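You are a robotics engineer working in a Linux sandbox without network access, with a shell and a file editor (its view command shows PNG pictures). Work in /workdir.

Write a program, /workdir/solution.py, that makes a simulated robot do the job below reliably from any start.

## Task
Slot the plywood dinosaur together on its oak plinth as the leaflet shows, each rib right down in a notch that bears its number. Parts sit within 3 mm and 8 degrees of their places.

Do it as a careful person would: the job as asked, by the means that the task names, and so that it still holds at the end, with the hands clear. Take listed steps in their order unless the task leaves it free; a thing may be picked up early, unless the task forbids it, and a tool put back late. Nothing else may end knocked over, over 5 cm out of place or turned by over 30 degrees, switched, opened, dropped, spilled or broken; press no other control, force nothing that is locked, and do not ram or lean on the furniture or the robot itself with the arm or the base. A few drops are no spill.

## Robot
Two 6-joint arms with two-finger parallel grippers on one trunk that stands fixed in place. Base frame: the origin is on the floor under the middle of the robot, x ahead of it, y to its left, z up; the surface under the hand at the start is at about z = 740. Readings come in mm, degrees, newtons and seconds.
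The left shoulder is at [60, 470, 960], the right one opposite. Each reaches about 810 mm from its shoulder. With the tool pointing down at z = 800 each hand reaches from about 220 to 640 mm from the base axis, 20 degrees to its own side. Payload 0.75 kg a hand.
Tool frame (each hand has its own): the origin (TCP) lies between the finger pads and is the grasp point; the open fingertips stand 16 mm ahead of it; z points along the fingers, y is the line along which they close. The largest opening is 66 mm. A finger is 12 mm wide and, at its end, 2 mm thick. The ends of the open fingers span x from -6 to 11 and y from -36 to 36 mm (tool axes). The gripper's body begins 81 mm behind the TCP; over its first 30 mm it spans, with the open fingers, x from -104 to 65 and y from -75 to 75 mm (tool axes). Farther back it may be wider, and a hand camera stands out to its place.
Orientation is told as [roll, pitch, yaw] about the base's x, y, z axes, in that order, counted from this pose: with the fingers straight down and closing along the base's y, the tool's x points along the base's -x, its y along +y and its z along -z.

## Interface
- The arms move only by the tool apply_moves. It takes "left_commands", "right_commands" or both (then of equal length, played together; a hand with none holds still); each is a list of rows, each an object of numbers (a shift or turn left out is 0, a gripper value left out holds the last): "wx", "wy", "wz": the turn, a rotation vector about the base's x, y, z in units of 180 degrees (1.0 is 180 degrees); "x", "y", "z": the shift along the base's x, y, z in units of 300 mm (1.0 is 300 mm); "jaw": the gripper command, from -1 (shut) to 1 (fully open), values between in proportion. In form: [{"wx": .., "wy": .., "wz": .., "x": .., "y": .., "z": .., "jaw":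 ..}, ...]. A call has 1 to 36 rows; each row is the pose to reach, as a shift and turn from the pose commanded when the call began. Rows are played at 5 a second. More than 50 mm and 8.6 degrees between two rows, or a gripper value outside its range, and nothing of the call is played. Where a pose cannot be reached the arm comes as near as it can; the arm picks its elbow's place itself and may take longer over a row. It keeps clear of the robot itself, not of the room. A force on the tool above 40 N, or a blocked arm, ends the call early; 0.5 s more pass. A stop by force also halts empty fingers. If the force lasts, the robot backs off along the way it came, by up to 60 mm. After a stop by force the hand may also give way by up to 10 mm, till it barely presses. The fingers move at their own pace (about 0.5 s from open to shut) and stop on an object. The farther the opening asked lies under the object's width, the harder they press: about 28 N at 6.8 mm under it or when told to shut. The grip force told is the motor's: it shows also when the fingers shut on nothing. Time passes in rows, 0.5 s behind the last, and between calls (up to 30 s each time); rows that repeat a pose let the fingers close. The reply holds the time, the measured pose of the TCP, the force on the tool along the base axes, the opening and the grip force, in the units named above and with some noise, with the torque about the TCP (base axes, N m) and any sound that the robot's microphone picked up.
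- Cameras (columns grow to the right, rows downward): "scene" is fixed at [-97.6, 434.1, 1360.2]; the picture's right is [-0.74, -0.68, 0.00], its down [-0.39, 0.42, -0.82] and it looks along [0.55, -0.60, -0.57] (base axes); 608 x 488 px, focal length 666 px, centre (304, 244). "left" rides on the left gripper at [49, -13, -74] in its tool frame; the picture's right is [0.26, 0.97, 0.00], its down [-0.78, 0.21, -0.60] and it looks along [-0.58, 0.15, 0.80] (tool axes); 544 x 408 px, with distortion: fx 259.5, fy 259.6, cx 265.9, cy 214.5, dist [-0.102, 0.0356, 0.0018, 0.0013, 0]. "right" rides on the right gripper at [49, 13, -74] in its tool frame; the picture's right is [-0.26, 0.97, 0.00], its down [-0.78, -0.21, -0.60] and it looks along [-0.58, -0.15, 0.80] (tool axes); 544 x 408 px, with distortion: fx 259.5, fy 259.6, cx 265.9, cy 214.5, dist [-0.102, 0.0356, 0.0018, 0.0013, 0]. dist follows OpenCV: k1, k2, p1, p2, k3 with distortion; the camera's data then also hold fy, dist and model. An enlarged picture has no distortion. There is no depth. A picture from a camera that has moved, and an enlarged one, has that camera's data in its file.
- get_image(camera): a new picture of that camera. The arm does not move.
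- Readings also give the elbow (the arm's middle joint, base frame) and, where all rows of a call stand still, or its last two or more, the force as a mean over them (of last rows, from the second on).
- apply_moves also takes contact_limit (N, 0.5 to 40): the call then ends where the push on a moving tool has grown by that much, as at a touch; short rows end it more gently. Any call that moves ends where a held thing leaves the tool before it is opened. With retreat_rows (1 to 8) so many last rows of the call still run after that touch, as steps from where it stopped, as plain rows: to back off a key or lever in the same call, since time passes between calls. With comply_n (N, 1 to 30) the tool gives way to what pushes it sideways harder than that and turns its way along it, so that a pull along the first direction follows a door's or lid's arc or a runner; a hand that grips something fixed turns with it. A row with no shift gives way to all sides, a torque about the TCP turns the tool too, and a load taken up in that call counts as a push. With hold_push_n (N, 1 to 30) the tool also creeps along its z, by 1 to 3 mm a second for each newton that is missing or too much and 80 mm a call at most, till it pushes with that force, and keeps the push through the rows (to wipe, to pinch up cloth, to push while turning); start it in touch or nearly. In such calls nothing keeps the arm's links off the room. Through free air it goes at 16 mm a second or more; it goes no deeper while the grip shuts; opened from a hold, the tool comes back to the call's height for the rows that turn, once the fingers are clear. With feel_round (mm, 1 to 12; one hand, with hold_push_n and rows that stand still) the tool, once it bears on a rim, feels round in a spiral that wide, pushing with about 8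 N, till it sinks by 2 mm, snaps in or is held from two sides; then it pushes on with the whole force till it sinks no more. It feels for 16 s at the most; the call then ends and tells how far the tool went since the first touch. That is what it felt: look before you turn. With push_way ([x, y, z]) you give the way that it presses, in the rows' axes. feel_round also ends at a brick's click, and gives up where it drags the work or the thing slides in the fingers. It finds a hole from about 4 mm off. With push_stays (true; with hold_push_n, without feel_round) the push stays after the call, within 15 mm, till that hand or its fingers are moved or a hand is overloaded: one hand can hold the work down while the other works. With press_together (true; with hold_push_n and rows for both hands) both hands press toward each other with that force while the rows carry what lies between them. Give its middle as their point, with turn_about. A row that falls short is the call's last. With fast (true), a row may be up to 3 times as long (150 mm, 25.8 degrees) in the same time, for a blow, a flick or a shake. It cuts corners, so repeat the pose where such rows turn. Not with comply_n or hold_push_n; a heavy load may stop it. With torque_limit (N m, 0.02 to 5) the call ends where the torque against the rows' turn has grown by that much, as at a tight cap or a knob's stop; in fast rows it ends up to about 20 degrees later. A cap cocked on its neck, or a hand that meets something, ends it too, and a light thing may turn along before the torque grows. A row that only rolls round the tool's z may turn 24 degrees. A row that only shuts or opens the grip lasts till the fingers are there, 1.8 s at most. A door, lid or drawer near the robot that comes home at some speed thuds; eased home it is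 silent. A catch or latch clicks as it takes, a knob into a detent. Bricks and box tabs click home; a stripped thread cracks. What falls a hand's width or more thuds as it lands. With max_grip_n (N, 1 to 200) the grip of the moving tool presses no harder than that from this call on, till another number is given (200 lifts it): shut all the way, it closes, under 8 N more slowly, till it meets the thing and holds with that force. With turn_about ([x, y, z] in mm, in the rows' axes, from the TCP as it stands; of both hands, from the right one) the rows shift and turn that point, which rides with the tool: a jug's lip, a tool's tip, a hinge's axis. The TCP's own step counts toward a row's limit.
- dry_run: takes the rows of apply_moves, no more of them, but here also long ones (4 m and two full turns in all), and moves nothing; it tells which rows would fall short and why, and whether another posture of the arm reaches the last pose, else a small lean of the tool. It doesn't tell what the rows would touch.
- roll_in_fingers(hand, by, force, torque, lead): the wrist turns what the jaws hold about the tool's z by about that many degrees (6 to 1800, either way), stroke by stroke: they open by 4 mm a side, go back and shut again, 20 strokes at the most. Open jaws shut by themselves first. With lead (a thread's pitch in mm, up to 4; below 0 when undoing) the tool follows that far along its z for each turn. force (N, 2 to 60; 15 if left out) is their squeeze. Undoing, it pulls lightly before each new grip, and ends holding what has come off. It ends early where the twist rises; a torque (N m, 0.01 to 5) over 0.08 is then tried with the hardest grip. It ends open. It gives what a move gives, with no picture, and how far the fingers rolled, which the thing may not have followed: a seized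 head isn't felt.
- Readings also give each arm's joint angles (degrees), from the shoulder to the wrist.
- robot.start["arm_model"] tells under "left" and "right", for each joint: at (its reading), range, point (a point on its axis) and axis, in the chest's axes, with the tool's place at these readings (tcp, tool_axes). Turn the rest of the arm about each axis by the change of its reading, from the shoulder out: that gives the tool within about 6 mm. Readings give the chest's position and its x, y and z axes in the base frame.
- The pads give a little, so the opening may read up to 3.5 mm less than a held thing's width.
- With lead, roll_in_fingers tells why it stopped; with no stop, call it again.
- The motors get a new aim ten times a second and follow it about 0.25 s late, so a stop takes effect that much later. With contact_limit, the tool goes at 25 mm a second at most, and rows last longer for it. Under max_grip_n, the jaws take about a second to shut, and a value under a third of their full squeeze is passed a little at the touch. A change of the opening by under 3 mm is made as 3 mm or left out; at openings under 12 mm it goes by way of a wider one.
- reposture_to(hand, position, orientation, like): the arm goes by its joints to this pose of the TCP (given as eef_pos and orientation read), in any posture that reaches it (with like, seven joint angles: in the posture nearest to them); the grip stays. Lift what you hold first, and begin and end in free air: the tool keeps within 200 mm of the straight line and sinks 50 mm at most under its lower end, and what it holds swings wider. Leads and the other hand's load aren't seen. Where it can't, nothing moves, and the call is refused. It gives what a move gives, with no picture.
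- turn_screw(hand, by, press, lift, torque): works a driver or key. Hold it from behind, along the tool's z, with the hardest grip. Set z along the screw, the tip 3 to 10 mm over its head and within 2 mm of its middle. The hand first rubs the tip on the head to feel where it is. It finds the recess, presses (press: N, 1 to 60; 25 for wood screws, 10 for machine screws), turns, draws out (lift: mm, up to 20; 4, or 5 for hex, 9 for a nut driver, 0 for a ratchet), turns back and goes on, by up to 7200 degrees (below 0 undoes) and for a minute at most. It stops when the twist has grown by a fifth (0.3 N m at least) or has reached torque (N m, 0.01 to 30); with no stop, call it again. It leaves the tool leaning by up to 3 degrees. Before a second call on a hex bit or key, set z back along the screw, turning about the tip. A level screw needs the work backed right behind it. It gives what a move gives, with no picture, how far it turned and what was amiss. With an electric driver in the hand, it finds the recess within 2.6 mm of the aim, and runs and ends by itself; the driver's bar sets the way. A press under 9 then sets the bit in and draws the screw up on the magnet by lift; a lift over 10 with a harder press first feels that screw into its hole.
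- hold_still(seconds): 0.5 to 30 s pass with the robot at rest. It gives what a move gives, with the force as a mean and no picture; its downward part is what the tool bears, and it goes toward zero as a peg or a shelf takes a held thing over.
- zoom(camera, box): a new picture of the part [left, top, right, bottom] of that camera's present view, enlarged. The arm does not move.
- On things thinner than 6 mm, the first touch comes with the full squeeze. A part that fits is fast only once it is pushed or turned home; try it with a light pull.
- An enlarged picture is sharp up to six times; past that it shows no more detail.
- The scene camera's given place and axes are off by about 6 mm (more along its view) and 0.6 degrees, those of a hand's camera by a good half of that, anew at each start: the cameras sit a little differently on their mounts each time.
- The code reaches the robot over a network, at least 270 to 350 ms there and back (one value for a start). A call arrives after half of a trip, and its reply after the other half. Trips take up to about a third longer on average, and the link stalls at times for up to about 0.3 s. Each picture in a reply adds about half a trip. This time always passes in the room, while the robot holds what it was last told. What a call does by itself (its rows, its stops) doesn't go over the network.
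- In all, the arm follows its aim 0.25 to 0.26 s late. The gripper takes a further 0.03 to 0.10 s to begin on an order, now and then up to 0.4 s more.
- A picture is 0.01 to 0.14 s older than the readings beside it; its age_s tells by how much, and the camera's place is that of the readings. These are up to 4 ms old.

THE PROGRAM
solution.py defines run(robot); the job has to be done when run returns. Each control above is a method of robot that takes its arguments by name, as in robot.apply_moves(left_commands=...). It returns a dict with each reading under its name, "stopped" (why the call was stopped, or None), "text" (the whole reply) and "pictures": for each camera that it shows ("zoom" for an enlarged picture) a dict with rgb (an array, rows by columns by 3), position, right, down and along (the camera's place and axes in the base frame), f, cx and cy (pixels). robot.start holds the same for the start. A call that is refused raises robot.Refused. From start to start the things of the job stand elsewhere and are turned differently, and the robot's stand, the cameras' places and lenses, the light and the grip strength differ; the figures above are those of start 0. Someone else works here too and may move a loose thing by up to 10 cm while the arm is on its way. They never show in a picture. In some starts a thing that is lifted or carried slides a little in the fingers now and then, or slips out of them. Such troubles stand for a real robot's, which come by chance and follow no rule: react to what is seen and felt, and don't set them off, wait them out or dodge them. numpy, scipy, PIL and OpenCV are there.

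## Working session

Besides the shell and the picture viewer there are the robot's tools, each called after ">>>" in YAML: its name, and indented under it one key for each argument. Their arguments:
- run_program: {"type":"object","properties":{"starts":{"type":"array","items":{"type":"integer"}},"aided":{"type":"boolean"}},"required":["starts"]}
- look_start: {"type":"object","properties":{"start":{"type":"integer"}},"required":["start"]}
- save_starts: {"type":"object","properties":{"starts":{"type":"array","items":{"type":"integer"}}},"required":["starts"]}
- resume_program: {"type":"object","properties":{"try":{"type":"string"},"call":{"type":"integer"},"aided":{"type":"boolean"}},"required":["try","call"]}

Start 0 reads:
t: 0.0
left_eef_pos: [316.7, 158.6, 1064.0]
left_orientation: [0.5, 0.4, -0.1]
left_force: [0.2, 0.5, 0.8]
left_ft_torque: [0.0, -0.03, 0.01]
left_finger_gap: 65.9
left_gripper_force: 0.1
left_joint angles: [50.5, 9.1, 0.0, 77.6, 0.0, 94.0, 50.4]
left_elbow: [127.9, 388.0, 1246.9]
right_eef_pos: [283.0, -61.9, 1049.3]
right_orientation: [-0.6, 0.4, 0.1]
right_force: [0.5, -0.4, -0.6]
right_ft_torque: [-0.02, 0.02, -0.01]
right_finger_gap: 65.9
right_gripper_force: 0.1
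right_joint angles: [61.3, 22.4, 0.0, 61.0, 0.1, 97.3, 61.2]
right_elbow: [140.9, -321.1, 1215.1]
chest position: [0.1, -0.0, 960.0]
chest axes: [[1.0, 0.0, 0.0], [0.0, 1.0, 0.0], [0.0, 0.0, 1.0]]
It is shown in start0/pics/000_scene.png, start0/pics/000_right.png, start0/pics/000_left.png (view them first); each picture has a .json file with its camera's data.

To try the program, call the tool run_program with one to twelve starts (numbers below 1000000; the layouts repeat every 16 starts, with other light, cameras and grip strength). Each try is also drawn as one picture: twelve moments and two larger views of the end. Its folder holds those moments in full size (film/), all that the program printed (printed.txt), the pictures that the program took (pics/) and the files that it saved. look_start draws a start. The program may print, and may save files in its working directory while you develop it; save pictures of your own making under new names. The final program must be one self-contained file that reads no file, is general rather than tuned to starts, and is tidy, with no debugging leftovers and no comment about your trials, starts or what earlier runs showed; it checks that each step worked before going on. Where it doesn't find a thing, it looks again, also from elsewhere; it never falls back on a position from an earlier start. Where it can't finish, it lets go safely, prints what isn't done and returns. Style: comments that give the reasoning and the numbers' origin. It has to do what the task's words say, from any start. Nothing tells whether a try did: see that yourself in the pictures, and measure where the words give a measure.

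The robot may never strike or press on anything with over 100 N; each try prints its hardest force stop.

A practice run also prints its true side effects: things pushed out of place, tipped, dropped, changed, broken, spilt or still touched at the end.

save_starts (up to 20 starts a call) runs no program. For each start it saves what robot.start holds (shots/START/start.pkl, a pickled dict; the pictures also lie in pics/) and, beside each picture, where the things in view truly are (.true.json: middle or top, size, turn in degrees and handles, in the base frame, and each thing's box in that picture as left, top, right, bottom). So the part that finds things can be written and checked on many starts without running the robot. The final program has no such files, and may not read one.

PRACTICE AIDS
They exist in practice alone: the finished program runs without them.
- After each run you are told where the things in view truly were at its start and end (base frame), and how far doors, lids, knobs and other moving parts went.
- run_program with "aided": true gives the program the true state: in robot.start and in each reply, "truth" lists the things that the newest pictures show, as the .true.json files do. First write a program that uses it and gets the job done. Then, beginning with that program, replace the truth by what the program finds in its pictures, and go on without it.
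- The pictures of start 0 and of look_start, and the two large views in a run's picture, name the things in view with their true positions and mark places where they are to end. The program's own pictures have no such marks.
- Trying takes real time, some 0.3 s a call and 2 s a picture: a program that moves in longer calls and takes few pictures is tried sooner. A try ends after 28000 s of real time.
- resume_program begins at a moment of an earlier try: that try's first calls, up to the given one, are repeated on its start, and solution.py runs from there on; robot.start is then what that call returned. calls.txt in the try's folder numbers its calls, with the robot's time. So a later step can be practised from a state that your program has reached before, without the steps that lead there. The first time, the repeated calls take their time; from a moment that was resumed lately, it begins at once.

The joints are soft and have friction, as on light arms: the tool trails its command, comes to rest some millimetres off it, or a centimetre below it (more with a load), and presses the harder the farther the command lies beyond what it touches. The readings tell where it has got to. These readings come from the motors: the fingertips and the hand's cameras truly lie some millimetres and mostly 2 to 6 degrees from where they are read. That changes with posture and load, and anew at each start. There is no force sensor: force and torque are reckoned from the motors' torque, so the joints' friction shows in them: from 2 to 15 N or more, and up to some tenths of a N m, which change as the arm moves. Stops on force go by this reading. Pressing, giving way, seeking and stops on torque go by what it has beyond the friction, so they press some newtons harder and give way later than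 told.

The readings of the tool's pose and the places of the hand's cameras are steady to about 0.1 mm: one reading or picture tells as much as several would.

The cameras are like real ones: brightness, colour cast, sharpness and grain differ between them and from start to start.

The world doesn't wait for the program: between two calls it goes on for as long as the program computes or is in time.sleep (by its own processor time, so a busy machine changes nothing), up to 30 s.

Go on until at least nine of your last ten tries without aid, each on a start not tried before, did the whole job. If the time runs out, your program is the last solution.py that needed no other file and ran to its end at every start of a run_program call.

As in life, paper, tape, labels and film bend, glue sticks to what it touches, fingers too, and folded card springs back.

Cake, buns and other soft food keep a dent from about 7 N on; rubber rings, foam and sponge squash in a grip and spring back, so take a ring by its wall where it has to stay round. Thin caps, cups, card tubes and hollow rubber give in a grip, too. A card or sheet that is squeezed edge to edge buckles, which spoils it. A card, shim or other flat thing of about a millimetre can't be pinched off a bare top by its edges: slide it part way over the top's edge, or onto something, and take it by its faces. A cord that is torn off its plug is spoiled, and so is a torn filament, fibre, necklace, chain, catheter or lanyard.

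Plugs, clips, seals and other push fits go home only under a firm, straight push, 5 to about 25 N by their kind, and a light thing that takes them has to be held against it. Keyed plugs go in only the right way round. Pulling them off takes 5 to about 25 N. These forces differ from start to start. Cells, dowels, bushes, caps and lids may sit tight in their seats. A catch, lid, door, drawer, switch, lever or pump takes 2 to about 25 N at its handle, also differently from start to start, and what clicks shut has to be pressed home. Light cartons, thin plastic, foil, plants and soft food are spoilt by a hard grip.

```bash
cd /workdir; ls -laR . | head -50; cat start0/pics/*.json; nproc; free -g; python3 -V
```

```text
.:
total 16
drwxr-xr-x  4 agent agent 4096 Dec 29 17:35 .
drwxr-xr-x 22 root  root  4096 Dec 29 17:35 ..
drwxr-xr-x  2 agent agent 4096 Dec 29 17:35 pics
drwxr-xr-x  3 agent agent 4096 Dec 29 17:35 start0

./pics:
total 8
drwxr-xr-x 2 agent agent 4096 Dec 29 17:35 .
drwxr-xr-x 4 agent agent 4096 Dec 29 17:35 ..

./start0:
total 12
drwxr-xr-x 3 agent agent 4096 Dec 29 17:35 .
drwxr-xr-x 4 agent agent 4096 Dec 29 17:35 ..
drwxr-xr-x 2 agent agent 4096 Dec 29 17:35 pics

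./start0/pics:
total 1016
drwxr-xr-x 2 agent agent   4096 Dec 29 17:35 .
drwxr-xr-x 3 agent agent   4096 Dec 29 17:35 ..
-rw-r--r-- 1 agent agent    272 Jan  1  1970 000_left.json
-rw-r--r-- 1 agent agent 272307 Jan  1  1970 000_left.png
-rw-r--r-- 1 agent agent    275 Jan  1  1970 000_right.json
-rw-r--r-- 1 agent agent 305815 Jan  1  1970 000_right.png
-rw-r--r-- 1 agent agent    197 Jan  1  1970 000_scene.json
-rw-r--r-- 1 agent agent 436019 Jan  1  1970 000_scene.png
{"position": [268.5, 146.0, 1137.7], "right": [-0.2564, 0.9665, 0.011], "down": [0.7805, 0.2003, 0.5922], "along": [0.5701, 0.1605, -0.8057], "f": 259.5, "cx": 265.9, "cy": 214.5, "fy": 259.6, "dist": [-0.102, 0.0356, 0.0018, 0.0013, 0], "model": "radial", "age_s": 0.048}{"position": [235.2, -47.8, 1122.5], "right": [0.2531, 0.9674, -0.0119], "down": [0.7803, -0.1969, 0.5935], "along": [0.5718, -0.1596, -0.8048], "f": 259.5, "cx": 265.9, "cy": 214.5, "fy": 259.6, "dist": [-0.102, 0.0356, 0.0018, 0.0013, 0], "model": "radial", "age_s": 0.045}{"position": [-97.6, 434.1, 1360.2], "right": [-0.7377, -0.6751, 0.0], "down": [-0.3879, 0.4239, -0.8184], "along": [0.5525, -0.6038, -0.5746], "f": 666.4, "cx": 304.0, "cy": 244.0, "age_s": 0.023}2
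               total        used        free      shared  buff/cache   available
Mem:               3           0           3           0           0           3
Swap:              0           0           0
Python 3.13.15
```

View /workdir/start0/pics/000_scene.png

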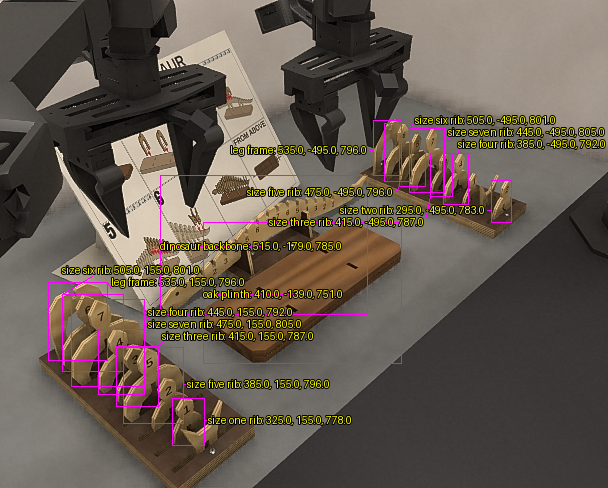

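View /workdir/start0/pics/000_right.png

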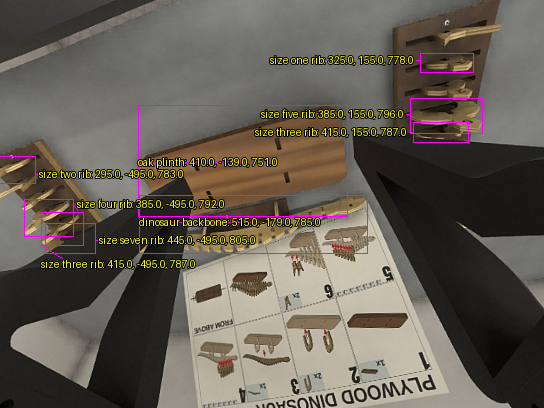

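View /workdir/start0/pics/000_left.png

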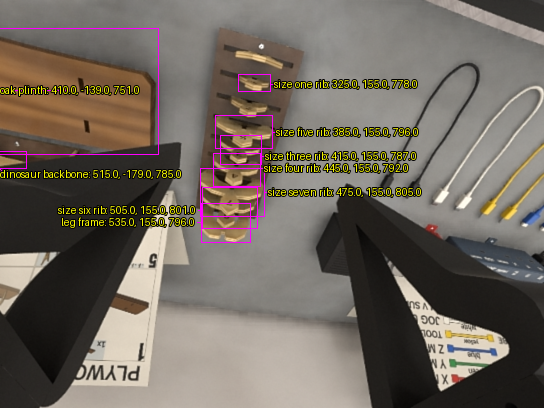

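>>> save_starts:
  starts: [0,1,2,3,4,5,6,7,8,9,10,11,12,13,14,15]

```text
shots/0: start.pkl, pics/000_scene.true.json, pics/000_right.true.json, pics/000_left.true.json
shots/1: start.pkl, pics/000_scene.true.json, pics/000_right.true.json, pics/000_left.true.json
shots/2: start.pkl, pics/000_scene.true.json, pics/000_right.true.json, pics/000_left.true.json
shots/3: start.pkl, pics/000_scene.true.json, pics/000_right.true.json, pics/000_left.true.json
shots/4: start.pkl, pics/000_scene.true.json, pics/000_right.true.json, pics/000_left.true.json
shots/5: start.pkl, pics/000_scene.true.json, pics/000_right.true.json, pics/000_left.true.json
shots/6: start.pkl, pics/000_scene.true.json, pics/000_right.true.json, pics/000_left.true.json
shots/7: start.pkl, pics/000_scene.true.json, pics/000_right.true.json, pics/000_left.true.json
shots/8: start.pkl, pics/000_scene.true.json, pics/000_right.true.json, pics/000_left.true.json
shots/9: start.pkl, pics/000_scene.true.json, pics/000_right.true.json, pics/000_left.true.json
shots/10: start.pkl, pics/000_scene.true.json, pics/000_right.true.json, pics/000_left.true.json
shots/11: start.pkl, pics/000_scene.true.json, pics/000_right.true.json, pics/000_left.true.json
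shots/12: start.pkl, pics/000_scene.true.json, pics/000_right.true.json, pics/000_left.true.json
shots/13: start.pkl, pics/000_scene.true.json, pics/000_right.true.json, pics/000_left.true.json
shots/14: start.pkl, pics/000_scene.true.json, pics/000_right.true.json, pics/000_left.true.json
shots/15: start.pkl, pics/000_scene.true.json, pics/000_right.true.json, pics/000_left.true.json
```

```bash
cd /workdir; ls shots/0/pics; python3 -c "
import json
print(json.dumps(json.load(open('shots/0/pics/000_scene.true.json'))))
print()
print(json.dumps(json.load(open('shots/0/pics/000_right.true.json'))))
import pickle
d=pickle.load(open('shots/0/start.pkl','rb'))
for k,v in d.items():
    if k=='pictures':
        for c,p in v.items(): print(c,{a:(b if a!='rgb' else b.shape) for a,b in p.items()})
    else: print(k,':',v)
"; pip list 2>/dev/null; which gcc g++ cc; fc-list | head
```

```text
000_left.json
000_left.png
000_left.true.json
000_right.json
000_right.png
000_right.true.json
000_scene.json
000_scene.png
000_scene.true.json
{"time_s": 0.0, "things": [{"name": "oak plinth", "centre": [410.0, -139.0, 751.0], "size": [320.0, 120.0, 22.0], "yaw": 90.0, "tilt": 0, "foot_top_z": [740.0, 762.0], "box": [203, 222, 401, 363]}, {"name": "leg frame", "centre": [535.0, 155.0, 796.0], "size": [6.0, 80.0, 100.0], "yaw": 0.0, "tilt": 0, "foot_top_z": [746.0, 846.0], "box": [48, 282, 107, 360]}, {"name": "leg frame", "centre": [535.0, -495.0, 796.0], "size": [6.0, 80.0, 100.0], "yaw": 0.0, "tilt": 0, "foot_top_z": [746.0, 846.0], "box": [373, 120, 401, 175]}, {"name": "dinosaur backbone", "centre": [515.0, -179.0, 785.0], "size": [453.0, 6.0, 78.0], "yaw": -90.0, "tilt": 0, "foot_top_z": [746.0, 824.0], "box": [160, 175, 367, 314]}, {"name": "size one rib", "centre": [325.0, 155.0, 778.0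], "size": [6.0, 42.0, 64.0], "yaw": 0.0, "tilt": 0, "foot_top_z": [746.0, 810.0], "box": [172, 398, 204, 445]}, {"name": "size two rib", "centre": [295.0, -495.0, 783.0], "size": [6.0, 52.0, 73.0], "yaw": 0.0, "tilt": 0, "foot_top_z": [746.0, 819.0], "box": [491, 180, 511, 222]}, {"name": "size three rib", "centre": [415.0, 155.0, 787.0], "size": [6.0, 62.0, 82.0], "yaw": 0.0, "tilt": 0, "foot_top_z": [746.0, 828.0], "box": [116, 346, 158, 406]}, {"name": "size four rib", "centre": [385.0, -495.0, 792.0], "size": [6.0, 72.0, 91.0], "yaw": 0.0, "tilt": 0, "foot_top_z": [746.0, 837.0], "box": [443, 153, 468, 204]}, {"name": "size five rib", "centre": [385.0, 155.0, 796.0], "size": [6.0, 82.0, 100.0], "yaw": 0.0, "tilt": 0, "foot_top_z": [746.0, 846.0], "box": [123, 347, 183, 423]}, {"name": "size six rib", "centre": [505.0, -495.0, 801.0], "size": [6.0, 92.0, 109.0], "yaw": 0.0, "tilt": 0, "foot_top_z": [746.0, 855.0], "box": [384, 123, 411, 181]}, {"name": "size seven rib", "centre": [475.0, 155.0, 805.0], "size": [6.0, 102.0, 118.0], "yaw": 0.0, "tilt": 0, "foot_top_z": [746.0, 864.0], "box": [71, 299, 144, 386]}, {"name": "size seven rib", "centre": [445.0, -495.0, 805.0], "size": [6.0, 102.0, 118.0], "yaw": 0.0, "tilt": 0, "foot_top_z": [746.0, 864.0], "box": [409, 128, 444, 192]}, {"name": "size six rib", "centre": [505.0, 155.0, 801.0], "size": [6.0, 92.0, 109.0], "yaw": 0.0, "tilt": 0, "foot_top_z": [746.0, 855.0], "box": [62, 294, 123, 371]}, {"name": "size five rib", "centre": [475.0, -495.0, 796.0], "size": [6.0, 82.0, 100.0], "yaw": 0.0, "tilt": 0, "foot_top_z": [746.0, 846.0], "box": [399, 133, 425, 186]}, {"name": "size four rib", "centre": [445.0, 155.0, 792.0], "size": [6.0, 72.0, 91.0], "yaw": 0.0, "tilt": 0, "foot_top_z": [746.0, 837.0], "box": [98, 329,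 144, 394]}, {"name": "size three rib", "centre": [415.0, -495.0, 787.0], "size": [6.0, 62.0, 82.0], "yaw": 0.0, "tilt": 0, "foot_top_z": [746.0, 828.0], "box": [430, 153, 452, 196]}]}

{"time_s": 0.0, "things": [{"name": "oak plinth", "centre": [410.0, -139.0, 751.0], "size": [320.0, 120.0, 22.0], "yaw": 90.0, "tilt": 0, "foot_top_z": [740.0, 762.0], "box": [138, 105, 347, 216]}, {"name": "leg frame", "centre": [535.0, 155.0, 796.0], "size": [6.0, 80.0, 100.0], "yaw": 0.0, "tilt": 0, "foot_top_z": [746.0, 846.0]}, {"name": "leg frame", "centre": [535.0, -495.0, 796.0], "size": [6.0, 80.0, 100.0], "yaw": 0.0, "tilt": 0, "foot_top_z": [746.0, 846.0]}, {"name": "dinosaur backbone", "centre": [515.0, -179.0, 785.0], "size": [453.0, 6.0, 78.0], "yaw": -90.0, "tilt": 0, "foot_top_z": [746.0, 824.0], "box": [139, 195, 367, 253]}, {"name": "size one rib", "centre": [325.0, 155.0, 778.0], "size": [6.0, 42.0, 64.0], "yaw": 0.0, "tilt": 0, "foot_top_z": [746.0, 810.0], "box": [420, 53, 473, 72]}, {"name": "size two rib", "centre": [295.0, -495.0, 783.0], "size": [6.0, 52.0, 73.0], "yaw": 0.0, "tilt": 0, "foot_top_z": [746.0, 819.0], "box": [-17, 156, 35, 183]}, {"name": "size three rib", "centre": [415.0, 155.0, 787.0], "size": [6.0, 62.0, 82.0], "yaw": 0.0, "tilt": 0, "foot_top_z": [746.0, 828.0], "box": [413, 122, 468, 142]}, {"name": "size four rib", "centre": [385.0, -495.0, 792.0], "size": [6.0, 72.0, 91.0], "yaw": 0.0, "tilt": 0, "foot_top_z": [746.0, 837.0], "box": [24, 199, 73, 236]}, {"name": "size five rib", "centre": [385.0, 155.0, 796.0], "size": [6.0, 82.0, 100.0], "yaw": 0.0, "tilt": 0, "foot_top_z": [746.0, 846.0], "box": [410, 98, 482, 133]}, {"name": "size six rib", "centre": [505.0, -495.0, 801.0], "size": [6.0, 92.0, 109.0], "yaw": 0.0, "tilt": 0, "foot_top_z":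 [746.0, 855.0]}, {"name": "size seven rib", "centre": [475.0, 155.0, 805.0], "size": [6.0, 102.0, 118.0], "yaw": 0.0, "tilt": 0, "foot_top_z": [746.0, 864.0]}, {"name": "size seven rib", "centre": [445.0, -495.0, 805.0], "size": [6.0, 102.0, 118.0], "yaw": 0.0, "tilt": 0, "foot_top_z": [746.0, 864.0], "box": [45, 223, 95, 253]}, {"name": "size six rib", "centre": [505.0, 155.0, 801.0], "size": [6.0, 92.0, 109.0], "yaw": 0.0, "tilt": 0, "foot_top_z": [746.0, 855.0]}, {"name": "size five rib", "centre": [475.0, -495.0, 796.0], "size": [6.0, 82.0, 100.0], "yaw": 0.0, "tilt": 0, "foot_top_z": [746.0, 846.0]}, {"name": "size four rib", "centre": [445.0, 155.0, 792.0], "size": [6.0, 72.0, 91.0], "yaw": 0.0, "tilt": 0, "foot_top_z": [746.0, 837.0]}, {"name": "size three rib", "centre": [415.0, -495.0, 787.0], "size": [6.0, 62.0, 82.0], "yaw": 0.0, "tilt": 0, "foot_top_z": [746.0, 828.0], "box": [41, 212, 83, 245]}]}
stopped : None
text : t: 0.0
left_eef_pos: [316.7, 158.6, 1064.0]
left_orientation: [0.5, 0.4, -0.1]
left_force: [0.2, 0.5, 0.8]
left_ft_torque: [0.0, -0.03, 0.01]
left_finger_gap: 65.9
left_gripper_force: 0.1
left_joint angles: [50.5, 9.1, 0.0, 77.6, 0.0, 94.0, 50.4]
left_elbow: [127.9, 388.0, 1246.9]
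right_eef_pos: [283.0, -61.9, 1049.3]
right_orientation: [-0.6, 0.4, 0.1]
right_force: [0.5, -0.4, -0.6]
right_ft_torque: [-0.02, 0.02, -0.01]
right_finger_gap: 65.9
right_gripper_force: 0.1
right_joint angles: [61.3, 22.4, 0.0, 61.0, 0.1, 97.3, 61.2]
right_elbow: [140.9, -321.1, 1215.1]
chest position: [0.1, -0.0, 960.0]
chest axes: [[1.0, 0.0, 0.0], [0.0, 1.0, 0.0], [0.0, 0.0, 1.0]]
t : 0.0
left_eef_pos : [316.7, 158.6, 1064.0]
left_orientation : [0.5, 0.4, -0.1]
left_force : [0.2, 0.5, 0.8]
left_ft_torque : [0.0, -0.03, 0.01]
left_finger_gap : 65.9
left_gripper_force : 0.1
left_joint angles : [50.5, 9.1, 0.0, 77.6, 0.0, 94.0, 50.4]
left_elbow : [127.9, 388.0, 1246.9]
right_eef_pos : [283.0, -61.9, 1049.3]
right_orientation : [-0.6, 0.4, 0.1]
right_force : [0.5, -0.4, -0.6]
right_ft_torque : [-0.02, 0.02, -0.01]
right_finger_gap : 65.9
right_gripper_force : 0.1
right_joint angles : [61.3, 22.4, 0.0, 61.0, 0.1, 97.3, 61.2]
right_elbow : [140.9, -321.1, 1215.1]
chest position : [0.1, -0.0, 960.0]
chest axes : [[1.0, 0.0, 0.0], [0.0, 1.0, 0.0], [0.0, 0.0, 1.0]]
scene {'position': array([ -97.6,  434.1, 1360.2]), 'right': array([-0.7377, -0.6751,  0.    ]), 'down': array([-0.3879,  0.4239, -0.8184]), 'along': array([ 0.5525, -0.6038, -0.5746]), 'f': 666.4, 'cx': 304.0, 'cy': 244.0, 'age_s': 0.023, 'rgb': (488, 608, 3)}
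right {'position': array([ 235.2,  -47.8, 1122.5]), 'right': array([ 0.2531,  0.9674, -0.0119]), 'down': array([ 0.7803, -0.1969,  0.5935]), 'along': array([ 0.5718, -0.1596, -0.8048]), 'f': 259.5, 'cx': 265.9, 'cy': 214.5, 'fy': 259.6, 'dist': array([-0.102 ,  0.0356,  0.0018,  0.0013,  0.    ]), 'model': 'radial', 'age_s': 0.045, 'rgb': (408, 544, 3)}
left {'position': array([ 268.5,  146. , 1137.7]), 'right': array([-0.2564,  0.9665,  0.011 ]), 'down': array([0.7805, 0.2003, 0.5922]), 'along': array([ 0.5701,  0.1605, -0.8057]), 'f': 259.5, 'cx': 265.9, 'cy': 214.5, 'fy': 259.6, 'dist': array([-0.102 ,  0.0356,  0.0018,  0.0013,  0.    ]), 'model': 'radial', 'age_s': 0.048, 'rgb': (408, 544, 3)}
arm_model : {'left': {'at': [50.47, 9.13, 0.0, 77.6, 0.04, 93.98, 50.37], 'range': [[-175.0, 175.0], [-104.0, 70.0], [0.0, 0.0], [2.0, 178.0], [-175.0, 175.0], [-105.0, 126.0], [-175.0, 175.0]], 'point': [[60.0, 470.0, -48.0], [60.0, 470.0, 0.0], [60.0, 470.0, 0.0], [127.7, 387.9, 286.7], [254.8, 233.9, 298.2], [318.3, 156.9, 303.9], [317.5, 157.9, 199.1]], 'axis': [[0.0, 0.0, -1.0], [0.7713, 0.6365, 0.0], [0.0, 0.0, 0.0], [0.7713, 0.6365, 0.0], [-0.6354, 0.7701, -0.057], [0.7713, 0.6364, -0.0006], [0.0083, -0.0091, 0.9999]], 'slides': [False, False, False, False, False, False, False], 'tcp': [316.8, 158.7, 104.1], 'tool_axes': [[-1.0, 0.001, 0.0076], [0.0011, 1.0, 0.0091], [-0.0076, 0.0091, -0.9999]]}, 'right': {'at': [61.34, 22.42, 0.0, 61.03, 0.06, 97.28, 61.21], 'range': [[-175.0, 175.0], [-104.0, 70.0], [0.0, 0.0], [2.0, 178.0], [-175.0, 175.0], [-105.0, 126.0], [-175.0, 175.0]], 'point': [[60.0, -470.0, -48.1], [60.0, -470.0, 0.0], [60.0, -470.0, 0.0], [141.3, -321.3, 254.6], [236.6, -147.0, 277.4], [284.3, -59.8, 288.8], [283.5, -60.9, 184.1]], 'axis': [[0.0, 0.0, 1.0],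 [-0.8774, 0.4797, 0.0], [0.0, 0.0, 0.0], [-0.8774, 0.4797, 0.0], [0.4766, 0.8717, 0.1141], [-0.8775, 0.4796, 0.001], [-0.007, -0.0107, -0.9999]], 'slides': [False, False, False, False, False, False, False], 'tcp': [282.9, -61.9, 89.1], 'tool_axes': [[-1.0, -0.0014, 0.0062], [-0.0015, 0.9999, -0.0107], [-0.0062, -0.0107, -0.9999]]}}which: no gcc in (/usr/local/sbin:/usr/local/bin:/usr/sbin:/usr/bin:/sbin:/bin)
which: no g++ in (/usr/local/sbin:/usr/local/bin:/usr/sbin:/usr/bin:/sbin:/bin)
which: no cc in (/usr/local/sbin:/usr/local/bin:/usr/sbin:/usr/bin:/sbin:/bin)
bash: fc-list: command not found
```

```bash
cd /workdir; python3 -c "
from PIL import Image
for k in range(4):
    im=Image.new('RGB',(608*2,488*2))
    for i in range(4):
        im.paste(Image.open(f'shots/{k*4+i}/pics/000_scene.png'),((i%2)*608,(i//2)*488))
    im.save(f'/tmp/m{k}.png')
"
```

```text
(no output)
```

View /tmp/m0.png

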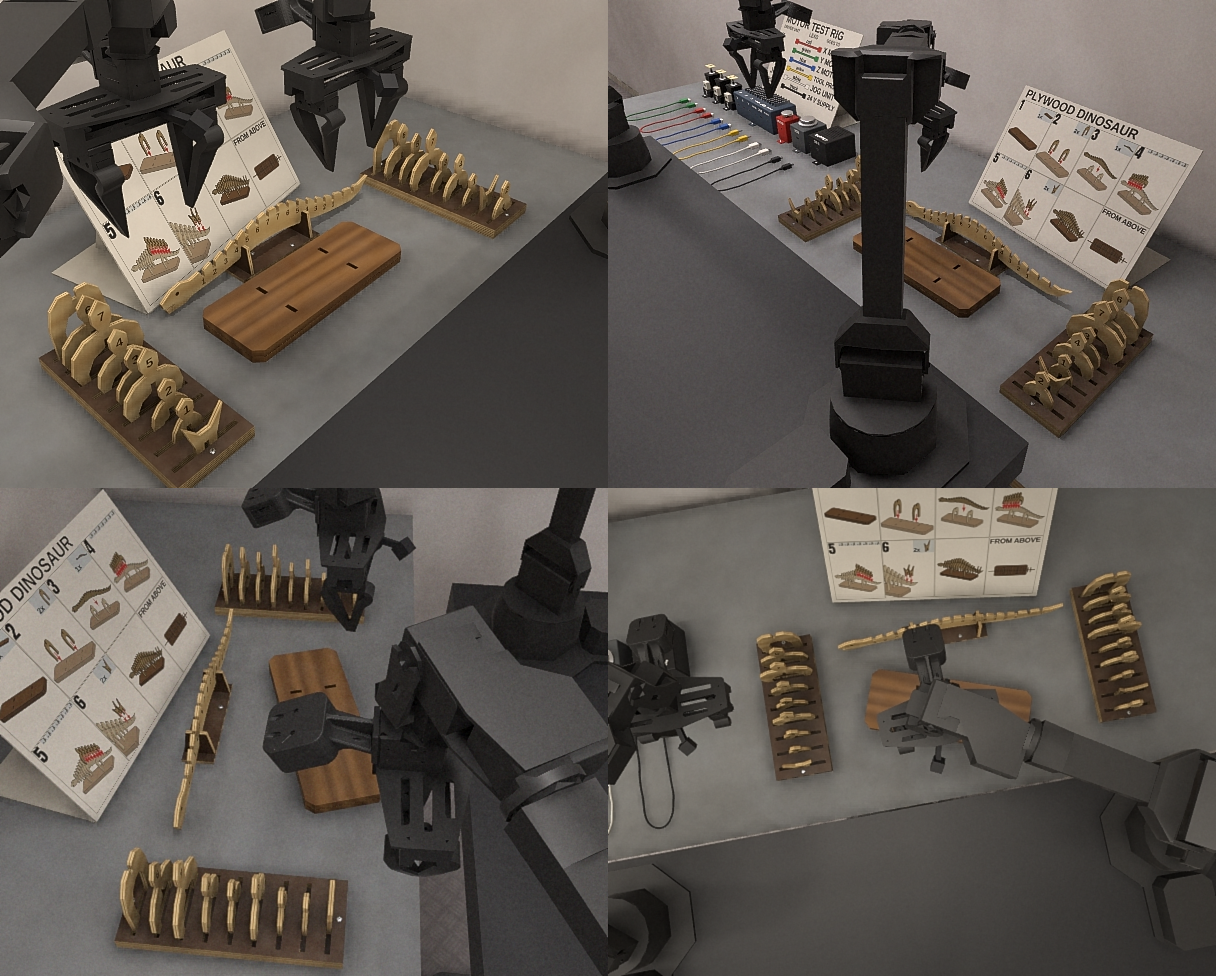

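View /tmp/m1.png

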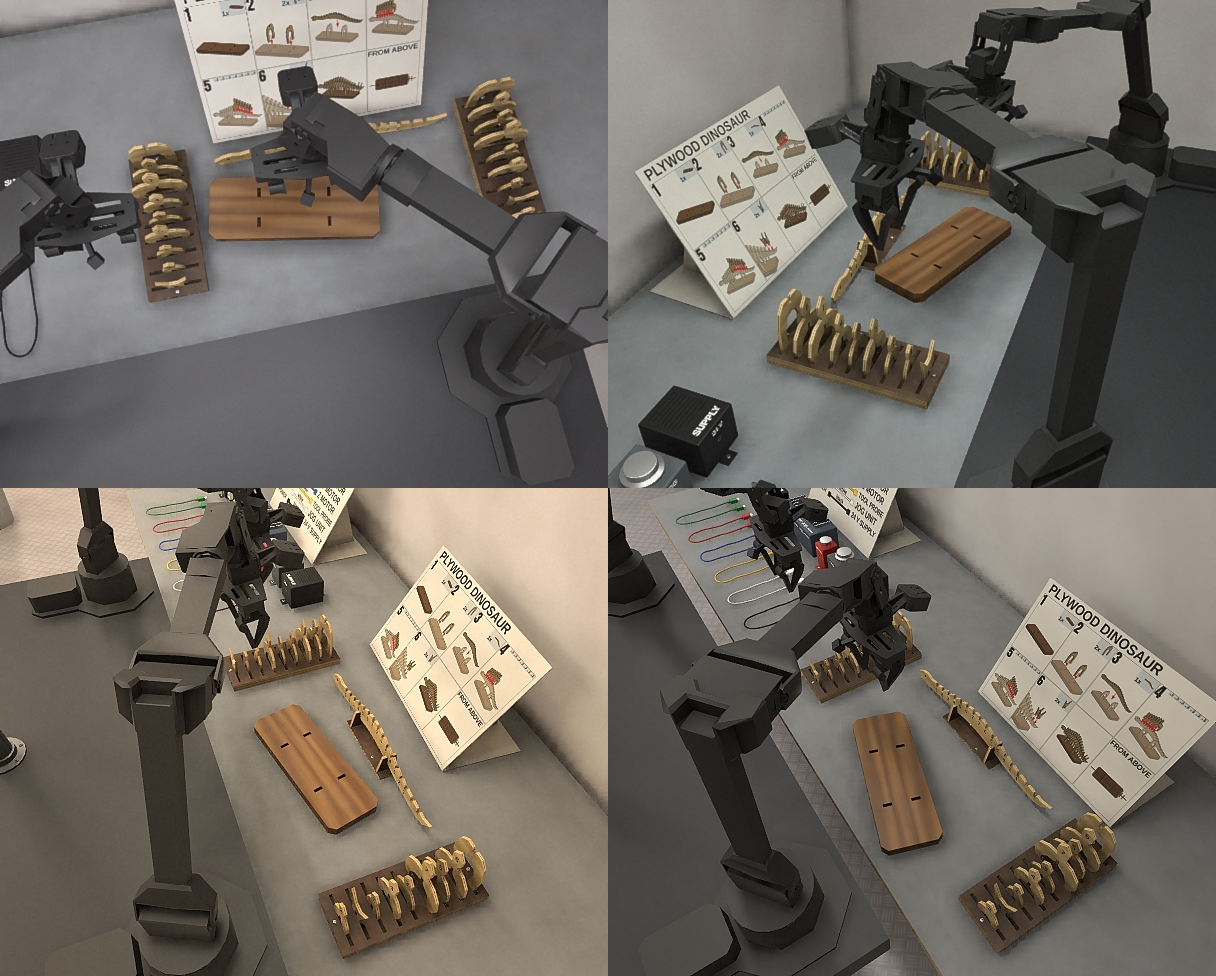

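View /tmp/m2.png

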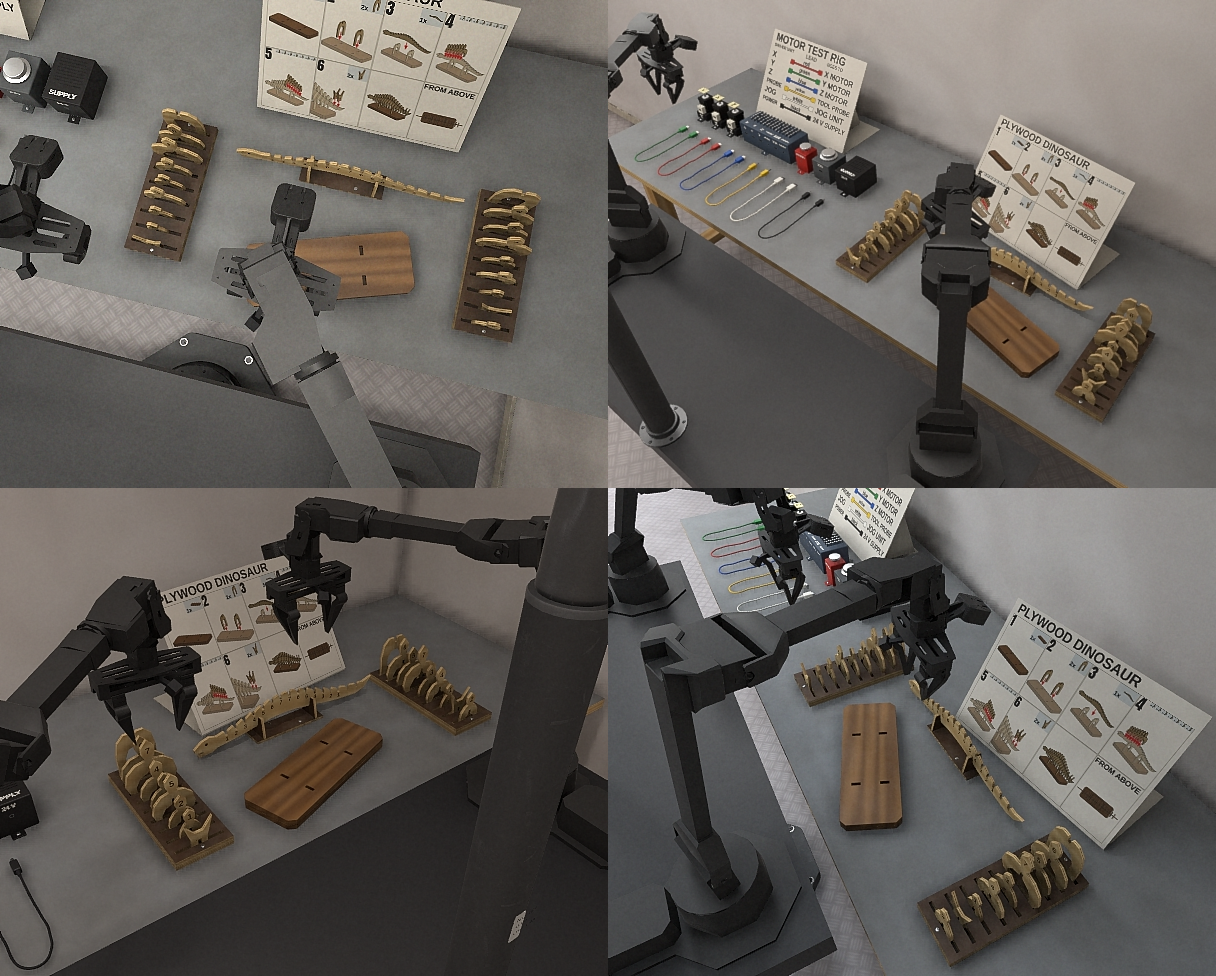

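View /tmp/m3.png

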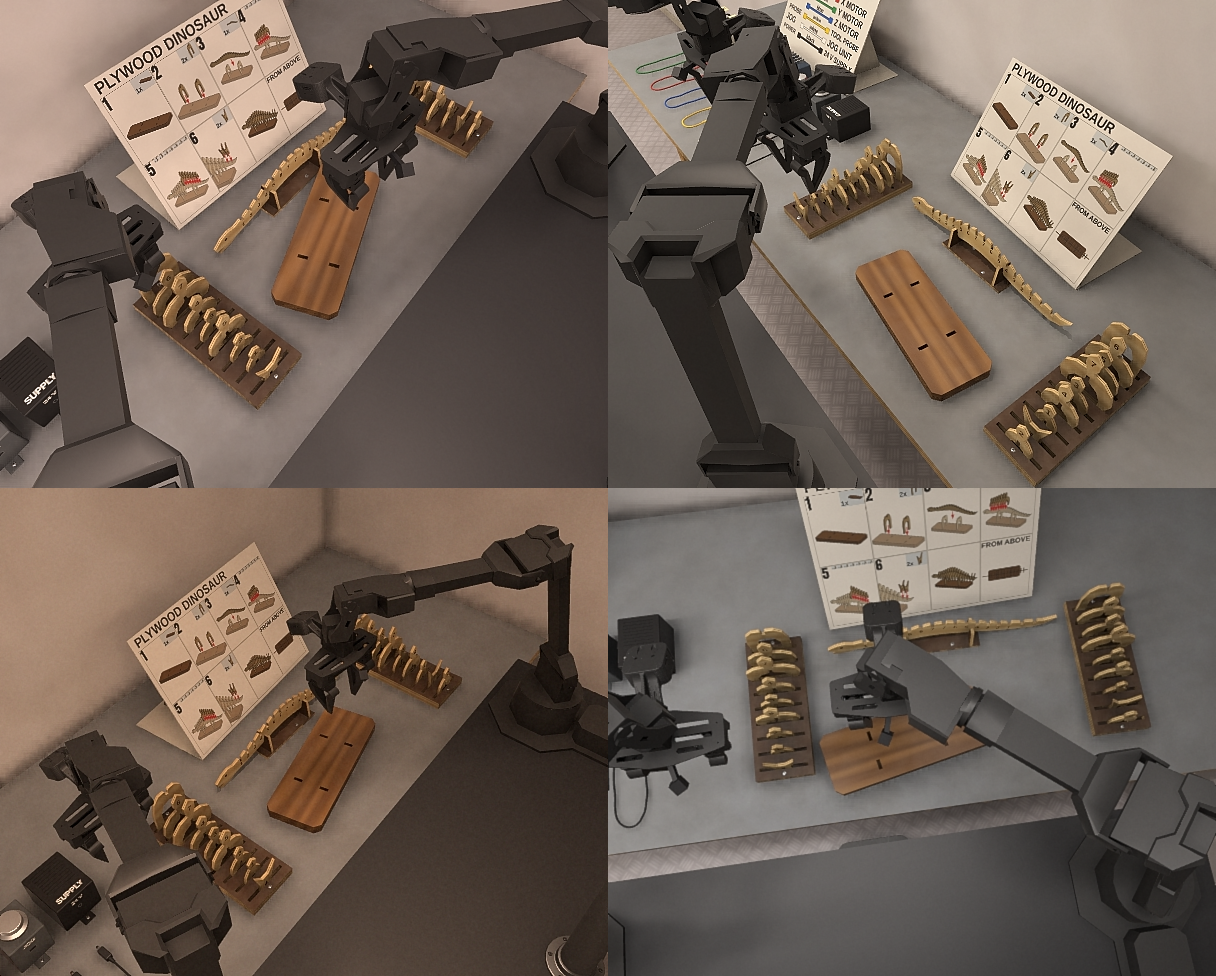

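```bash
cd /workdir; python3 -c "
import json,pickle,glob
for s in range(16):
    d=pickle.load(open(f'shots/{s}/start.pkl','rb'))
    T={}
    for c in ['scene','left','right']:
        for t in json.load(open(f'shots/{s}/pics/000_{c}.true.json'))['things']:
            T[(t['name'],tuple(t['centre']))]=t
    print('start',s,'L',d['left_eef_pos'],'R',d['right_eef_pos'],'sh',d['arm_model']['left']['point'][1],d['arm_model']['right']['point'][1],d['chest position'],'cam',d['pictures']['scene']['position'],d['pictures']['scene']['f'], d['pictures']['left']['f'])
    print('   ', '; '.join(f\"{t['name'].replace('size ','').replace(' rib','')} {t['centre'][0]:.0f},{t['centre'][1]:.0f}\"+(f\" z{t['foot_top_z']} y{t['yaw']}\" if 'rib' not in t['name'] else '') for t in sorted(T.values(),key=lambda t:('rib' in t['name'],round(t['centre'][1]/300),t['centre'][0]))))
"; python3 -c "
import cv2,scipy,numpy,PIL;print(cv2.__version__,scipy.__version__,numpy.__version__,PIL.__version__)"
```

```text
start 0 L [316.7, 158.6, 1064.0] R [283.0, -61.9, 1049.3] sh [60.0, 470.0, 0.0] [60.0, -470.0, 0.0] [0.1, -0.0, 960.0] cam [ -97.6  434.1 1360.2] 666.4 259.5
    leg frame 535,-495 z[746.0, 846.0] y0.0; dinosaur backbone 515,-179 z[746.0, 824.0] y-90.0; oak plinth 410,-139 z[740.0, 762.0] y90.0; leg frame 535,155 z[746.0, 846.0] y0.0; two 295,-495; four 385,-495; three 415,-495; seven 445,-495; five 475,-495; six 505,-495; one 325,155; five 385,155; three 415,155; four 445,155; seven 475,155; six 505,155
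start 1 L [265.4, 117.3, 1071.1] R [371.9, -191.5, 1002.5] sh [60.0, 470.0, 0.0] [60.0, -470.0, 0.0] [-0.0, 0.0, 960.1] cam [-178.8 -766.7 1402.1] 515.0 259.5
    leg frame 535,-545 z[746.0, 846.0] y0.0; oak plinth 404,-183 z[740.0, 762.0] y-88.0; dinosaur backbone 515,-229 z[746.0, 824.0] y-90.0; leg frame 535,105 z[746.0, 846.0] y0.0; two 295,-545; four 385,-545; three 415,-545; seven 445,-545; five 475,-545; six 505,-545; one 325,105; five 385,105; three 415,105; four 445,105; seven 475,105; six 505,105
start 2 L [282.5, 65.9, 1069.0] R [347.0, -234.2, 1066.5] sh [60.0, 470.0, 0.0] [60.0, -470.0, 0.0] [-0.1, 0.0, 960.0] cam [ 346.   360.7 1531. ] 651.0 259.5
    leg frame 585,-645 z[746.0, 846.0] y0.0; oak plinth 381,-328 z[740.0, 762.0] y108.0; dinosaur backbone 565,-329 z[746.0, 824.0] y-90.0; leg frame 585,5 z[746.0, 846.0] y0.0; two 345,-645; four 435,-645; three 465,-645; seven 495,-645; five 525,-645; six 555,-645; one 375,5; five 435,5; three 465,5; four 495,5; seven 525,5; six 555,5
start 3 L [350.5, 228.2, 1053.0] R [272.9, -96.9, 1061.8] sh [60.0, 470.0, 0.0] [60.0, -470.0, 0.0] [-0.1, -0.1, 959.8] cam [ 183.7  -49.7 1794.6] 535.8 259.5
    leg frame 535,-495 z[746.0, 846.0] y0.0; dinosaur backbone 515,-179 z[746.0, 824.0] y-90.0; oak plinth 353,-146 z[740.0, 762.0] y71.0; leg frame 535,155 z[746.0, 846.0] y0.0; two 295,-495; four 385,-495; three 415,-495; seven 445,-495; five 475,-495; six 505,-495; one 325,155; five 385,155; three 415,155; four 445,155; seven 475,155; six 505,155
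start 4 L [337.9, 104.6, 991.8] R [364.3, -205.0, 1000.9] sh [60.0, 470.0, 0.0] [60.0, -470.0, 0.0] [0.0, 0.1, 960.0] cam [  98.3 -143.2 1768.3] 556.4 259.5
    leg frame 535,-595 z[746.0, 846.0] y0.0; oak plinth 398,-185 z[740.0, 762.0] y80.0; dinosaur backbone 515,-279 z[746.0, 824.0] y-90.0; leg frame 535,55 z[746.0, 846.0] y0.0; two 295,-595; four 385,-595; three 415,-595; seven 445,-595; five 475,-595; six 505,-595; one 325,55; five 385,55; three 415,55; four 445,55; seven 475,55; six 505,55
start 5 L [337.3, 247.3, 1049.4] R [287.5, -37.3, 1038.7] sh [60.0, 470.0, 0.0] [60.0, -470.0, 0.0] [0.0, -0.1, 959.8] cam [  44.7  923.4 1533. ] 670.4 259.5
    leg frame 535,-445 z[746.0, 846.0] y0.0; oak plinth 378,-140 z[740.0, 762.0] y-109.0; dinosaur backbone 515,-129 z[746.0, 824.0] y-90.0; leg frame 535,205 z[746.0, 846.0] y0.0; two 295,-445; four 385,-445; three 415,-445; seven 445,-445; five 475,-445; six 505,-445; one 325,205; five 385,205; three 415,205; four 445,205; seven 475,205; six 505,205
start 6 L [370.4, 194.7, 988.8] R [282.9, -62.6, 1052.5] sh [60.0, 470.0, 0.0] [60.0, -470.0, 0.0] [-0.1, 0.0, 960.1] cam [ 138.9 -723.8 1598.7] 488.4 259.5
    leg frame 535,-495 z[746.0, 846.0] y0.0; oak plinth 371,-173 z[740.0, 762.0] y101.0; dinosaur backbone 515,-179 z[746.0, 824.0] y-90.0; leg frame 535,155 z[746.0, 846.0] y0.0; two 295,-495; four 385,-495; three 415,-495; seven 445,-495; five 475,-495; six 505,-495; one 325,155; five 385,155; three 415,155; four 445,155; seven 475,155; six 505,155
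start 7 L [343.0, 86.0, 1001.4] R [368.9, -248.0, 990.0] sh [60.0, 470.0, 0.0] [60.0, -470.0, 0.0] [0.0, 0.1, 960.0] cam [  94.8 -779.1 1612.8] 490.7 259.5
    leg frame 585,-645 z[746.0, 846.0] y0.0; oak plinth 359,-318 z[740.0, 762.0] y-108.0; dinosaur backbone 565,-329 z[746.0, 824.0] y-90.0; leg frame 585,5 z[746.0, 846.0] y0.0; two 345,-645; four 435,-645; three 465,-645; seven 495,-645; five 525,-645; six 555,-645; one 375,5; five 435,5; three 465,5; four 495,5; seven 525,5; six 555,5
start 8 L [339.1, 101.5, 1026.0] R [349.8, -229.6, 1052.7] sh [60.0, 470.0, 0.0] [60.0, -470.0, 0.0] [-0.1, 0.1, 960.0] cam [ 290.7 -274.1 1787.4] 537.9 259.5
    leg frame 635,-595 z[746.0, 846.0] y0.0; oak plinth 429,-284 z[740.0, 762.0] y-71.0; dinosaur backbone 615,-279 z[746.0, 824.0] y-90.0; leg frame 635,55 z[746.0, 846.0] y0.0; two 395,-595; four 485,-595; three 515,-595; seven 545,-595; five 575,-595; six 605,-595; one 425,55; five 485,55; three 515,55; four 545,55; seven 575,55; six 605,55
start 9 L [361.2, 674.8, 1061.6] R [394.4, -241.8, 992.0] sh [60.0, 470.0, 0.0] [60.0, -470.0, 0.0] [-0.2, -0.0, 959.9] cam [-378.  -749.1 1876.1] 600.0 259.5
    leg frame 635,-595 z[746.0, 846.0] y0.0; oak plinth 464,-330 z[740.0, 762.0] y76.0; dinosaur backbone 615,-279 z[746.0, 824.0] y-90.0; leg frame 635,55 z[746.0, 846.0] y0.0; two 395,-595; four 485,-595; three 515,-595; seven 545,-595; five 575,-595; six 605,-595; one 425,55; five 485,55; three 515,55; four 545,55; seven 575,55; six 605,55
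start 10 L [351.2, 44.0, 1010.4] R [422.5, -279.6, 1039.9] sh [60.0, 470.0, 0.0] [60.0, -470.0, 0.0] [-0.0, -0.0, 959.8] cam [-402.6  345.  1558.1] 670.4 259.5
    leg frame 585,-645 z[746.0, 846.0] y0.0; oak plinth 395,-280 z[740.0, 762.0] y-71.0; dinosaur backbone 565,-329 z[746.0, 824.0] y-90.0; leg frame 585,5 z[746.0, 846.0] y0.0; two 345,-645; four 435,-645; three 465,-645; seven 495,-645; five 525,-645; six 555,-645; one 375,5; five 435,5; three 465,5; four 495,5; seven 525,5; six 555,5
start 11 L [351.5, 39.6, 999.4] R [457.8, -341.4, 1009.4] sh [60.0, 470.0, 0.0] [60.0, -470.0, 0.0] [-0.0, -0.1, 959.9] cam [ 180.8 -871.2 1556. ] 482.6 259.5
    leg frame 585,-645 z[746.0, 846.0] y0.0; oak plinth 383,-271 z[740.0, 762.0] y66.0; dinosaur backbone 565,-329 z[746.0, 824.0] y-90.0; leg frame 585,5 z[746.0, 846.0] y0.0; two 345,-645; four 435,-645; three 465,-645; seven 495,-645; five 525,-645; six 555,-645; one 375,5; five 435,5; three 465,5; four 495,5; seven 525,5; six 555,5
start 12 L [430.1, 252.8, 1004.0] R [284.9, -52.9, 1045.1] sh [60.0, 470.0, 0.0] [60.0, -470.0, 0.0] [0.0, -0.1, 959.9] cam [  69.9  346.2 1611.8] 553.5 259.5
    leg frame 535,-495 z[746.0, 846.0] y0.0; dinosaur backbone 515,-179 z[746.0, 824.0] y-90.0; oak plinth 380,-114 z[740.0, 762.0] y-70.0; leg frame 535,155 z[746.0, 846.0] y0.0; two 295,-495; one 355,-495; four 385,-495; three 415,-495; seven 445,-495; one 325,155; two 355,155; five 385,155; three 415,155; four 445,155; seven 475,155; six 505,155
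start 13 L [285.8, 50.4, 1078.0] R [306.8, -175.6, 1063.1] sh [60.0, 470.0, 0.0] [60.0, -470.0, 0.0] [0.1, 0.0, 959.9] cam [  50.4 -767.3 1555.8] 535.0 259.5
    leg frame 635,-595 z[746.0, 846.0] y0.0; oak plinth 428,-310 z[740.0, 762.0] y-99.0; dinosaur backbone 615,-279 z[746.0, 824.0] y-90.0; leg frame 635,55 z[746.0, 846.0] y0.0; two 395,-595; four 485,-595; three 515,-595; seven 545,-595; five 575,-595; six 605,-595; one 425,55; five 485,55; three 515,55; four 545,55; seven 575,55; six 605,55
start 14 L [430.6, 321.5, 981.3] R [334.4, -117.6, 1005.0] sh [60.0, 470.0, 0.0] [60.0, -470.0, 0.0] [0.1, 0.0, 960.2] cam [-145.4  598.9 1847. ] 670.4 259.5
    leg frame 535,-495 z[746.0, 846.0] y0.0; dinosaur backbone 515,-179 z[746.0, 824.0] y-90.0; oak plinth 380,-139 z[740.0, 762.0] y-77.0; leg frame 535,155 z[746.0, 846.0] y0.0; two 295,-495; four 385,-495; three 415,-495; seven 445,-495; five 475,-495; six 505,-495; one 325,155; five 385,155; three 415,155; four 445,155; seven 475,155; six 505,155
start 15 L [315.2, 162.0, 1056.4] R [337.4, -107.5, 1035.5] sh [60.0, 470.0, 0.0] [60.0, -470.0, 0.0] [0.1, 0.1, 960.1] cam [ 146.2 -108.7 1765.5] 546.2 259.5
    leg frame 585,-545 z[746.0, 846.0] y0.0; dinosaur backbone 565,-229 z[746.0, 824.0] y-90.0; oak plinth 366,-133 z[740.0, 762.0] y-78.0; leg frame 585,105 z[746.0, 846.0] y0.0; two 345,-545; four 435,-545; three 465,-545; seven 495,-545; five 525,-545; six 555,-545; one 375,105; five 435,105; three 465,105; four 495,105; seven 525,105; six 555,105
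4.12.0 1.16.1 2.3.5 12.3.0
```

```bash
cd /workdir; cat > solution.py <<'EOF'
import numpy as np, time, os, sys
from PIL import Image
def run(robot):
    print(os.getcwd(), sys.version, [a for a in dir(robot) if not a.startswith('_')])
    def z(cam, box):
        r = robot.zoom(camera=cam, box=box)
        p = r['pictures']['zoom']
        print({k:(v if k!='rgb' else v.shape) for k,v in p.items()}, r['text'], list(r.keys()))
    z('scene',[350,80,600,290])
    z('scene',[390,90,490,190])
    z('scene',[480,120,590,220])
    z('scene',[360,150,470,250])
    z('scene',[440,190,560,290])
    z('scene',[290,190,470,310])
    z('scene',[385,280,550,440])
    z('scene',[160,150,270,250])
    r=robot.get_image(camera='right'); print(r['text'], list(r.keys()))
EOF
```

```text
(no output)
```

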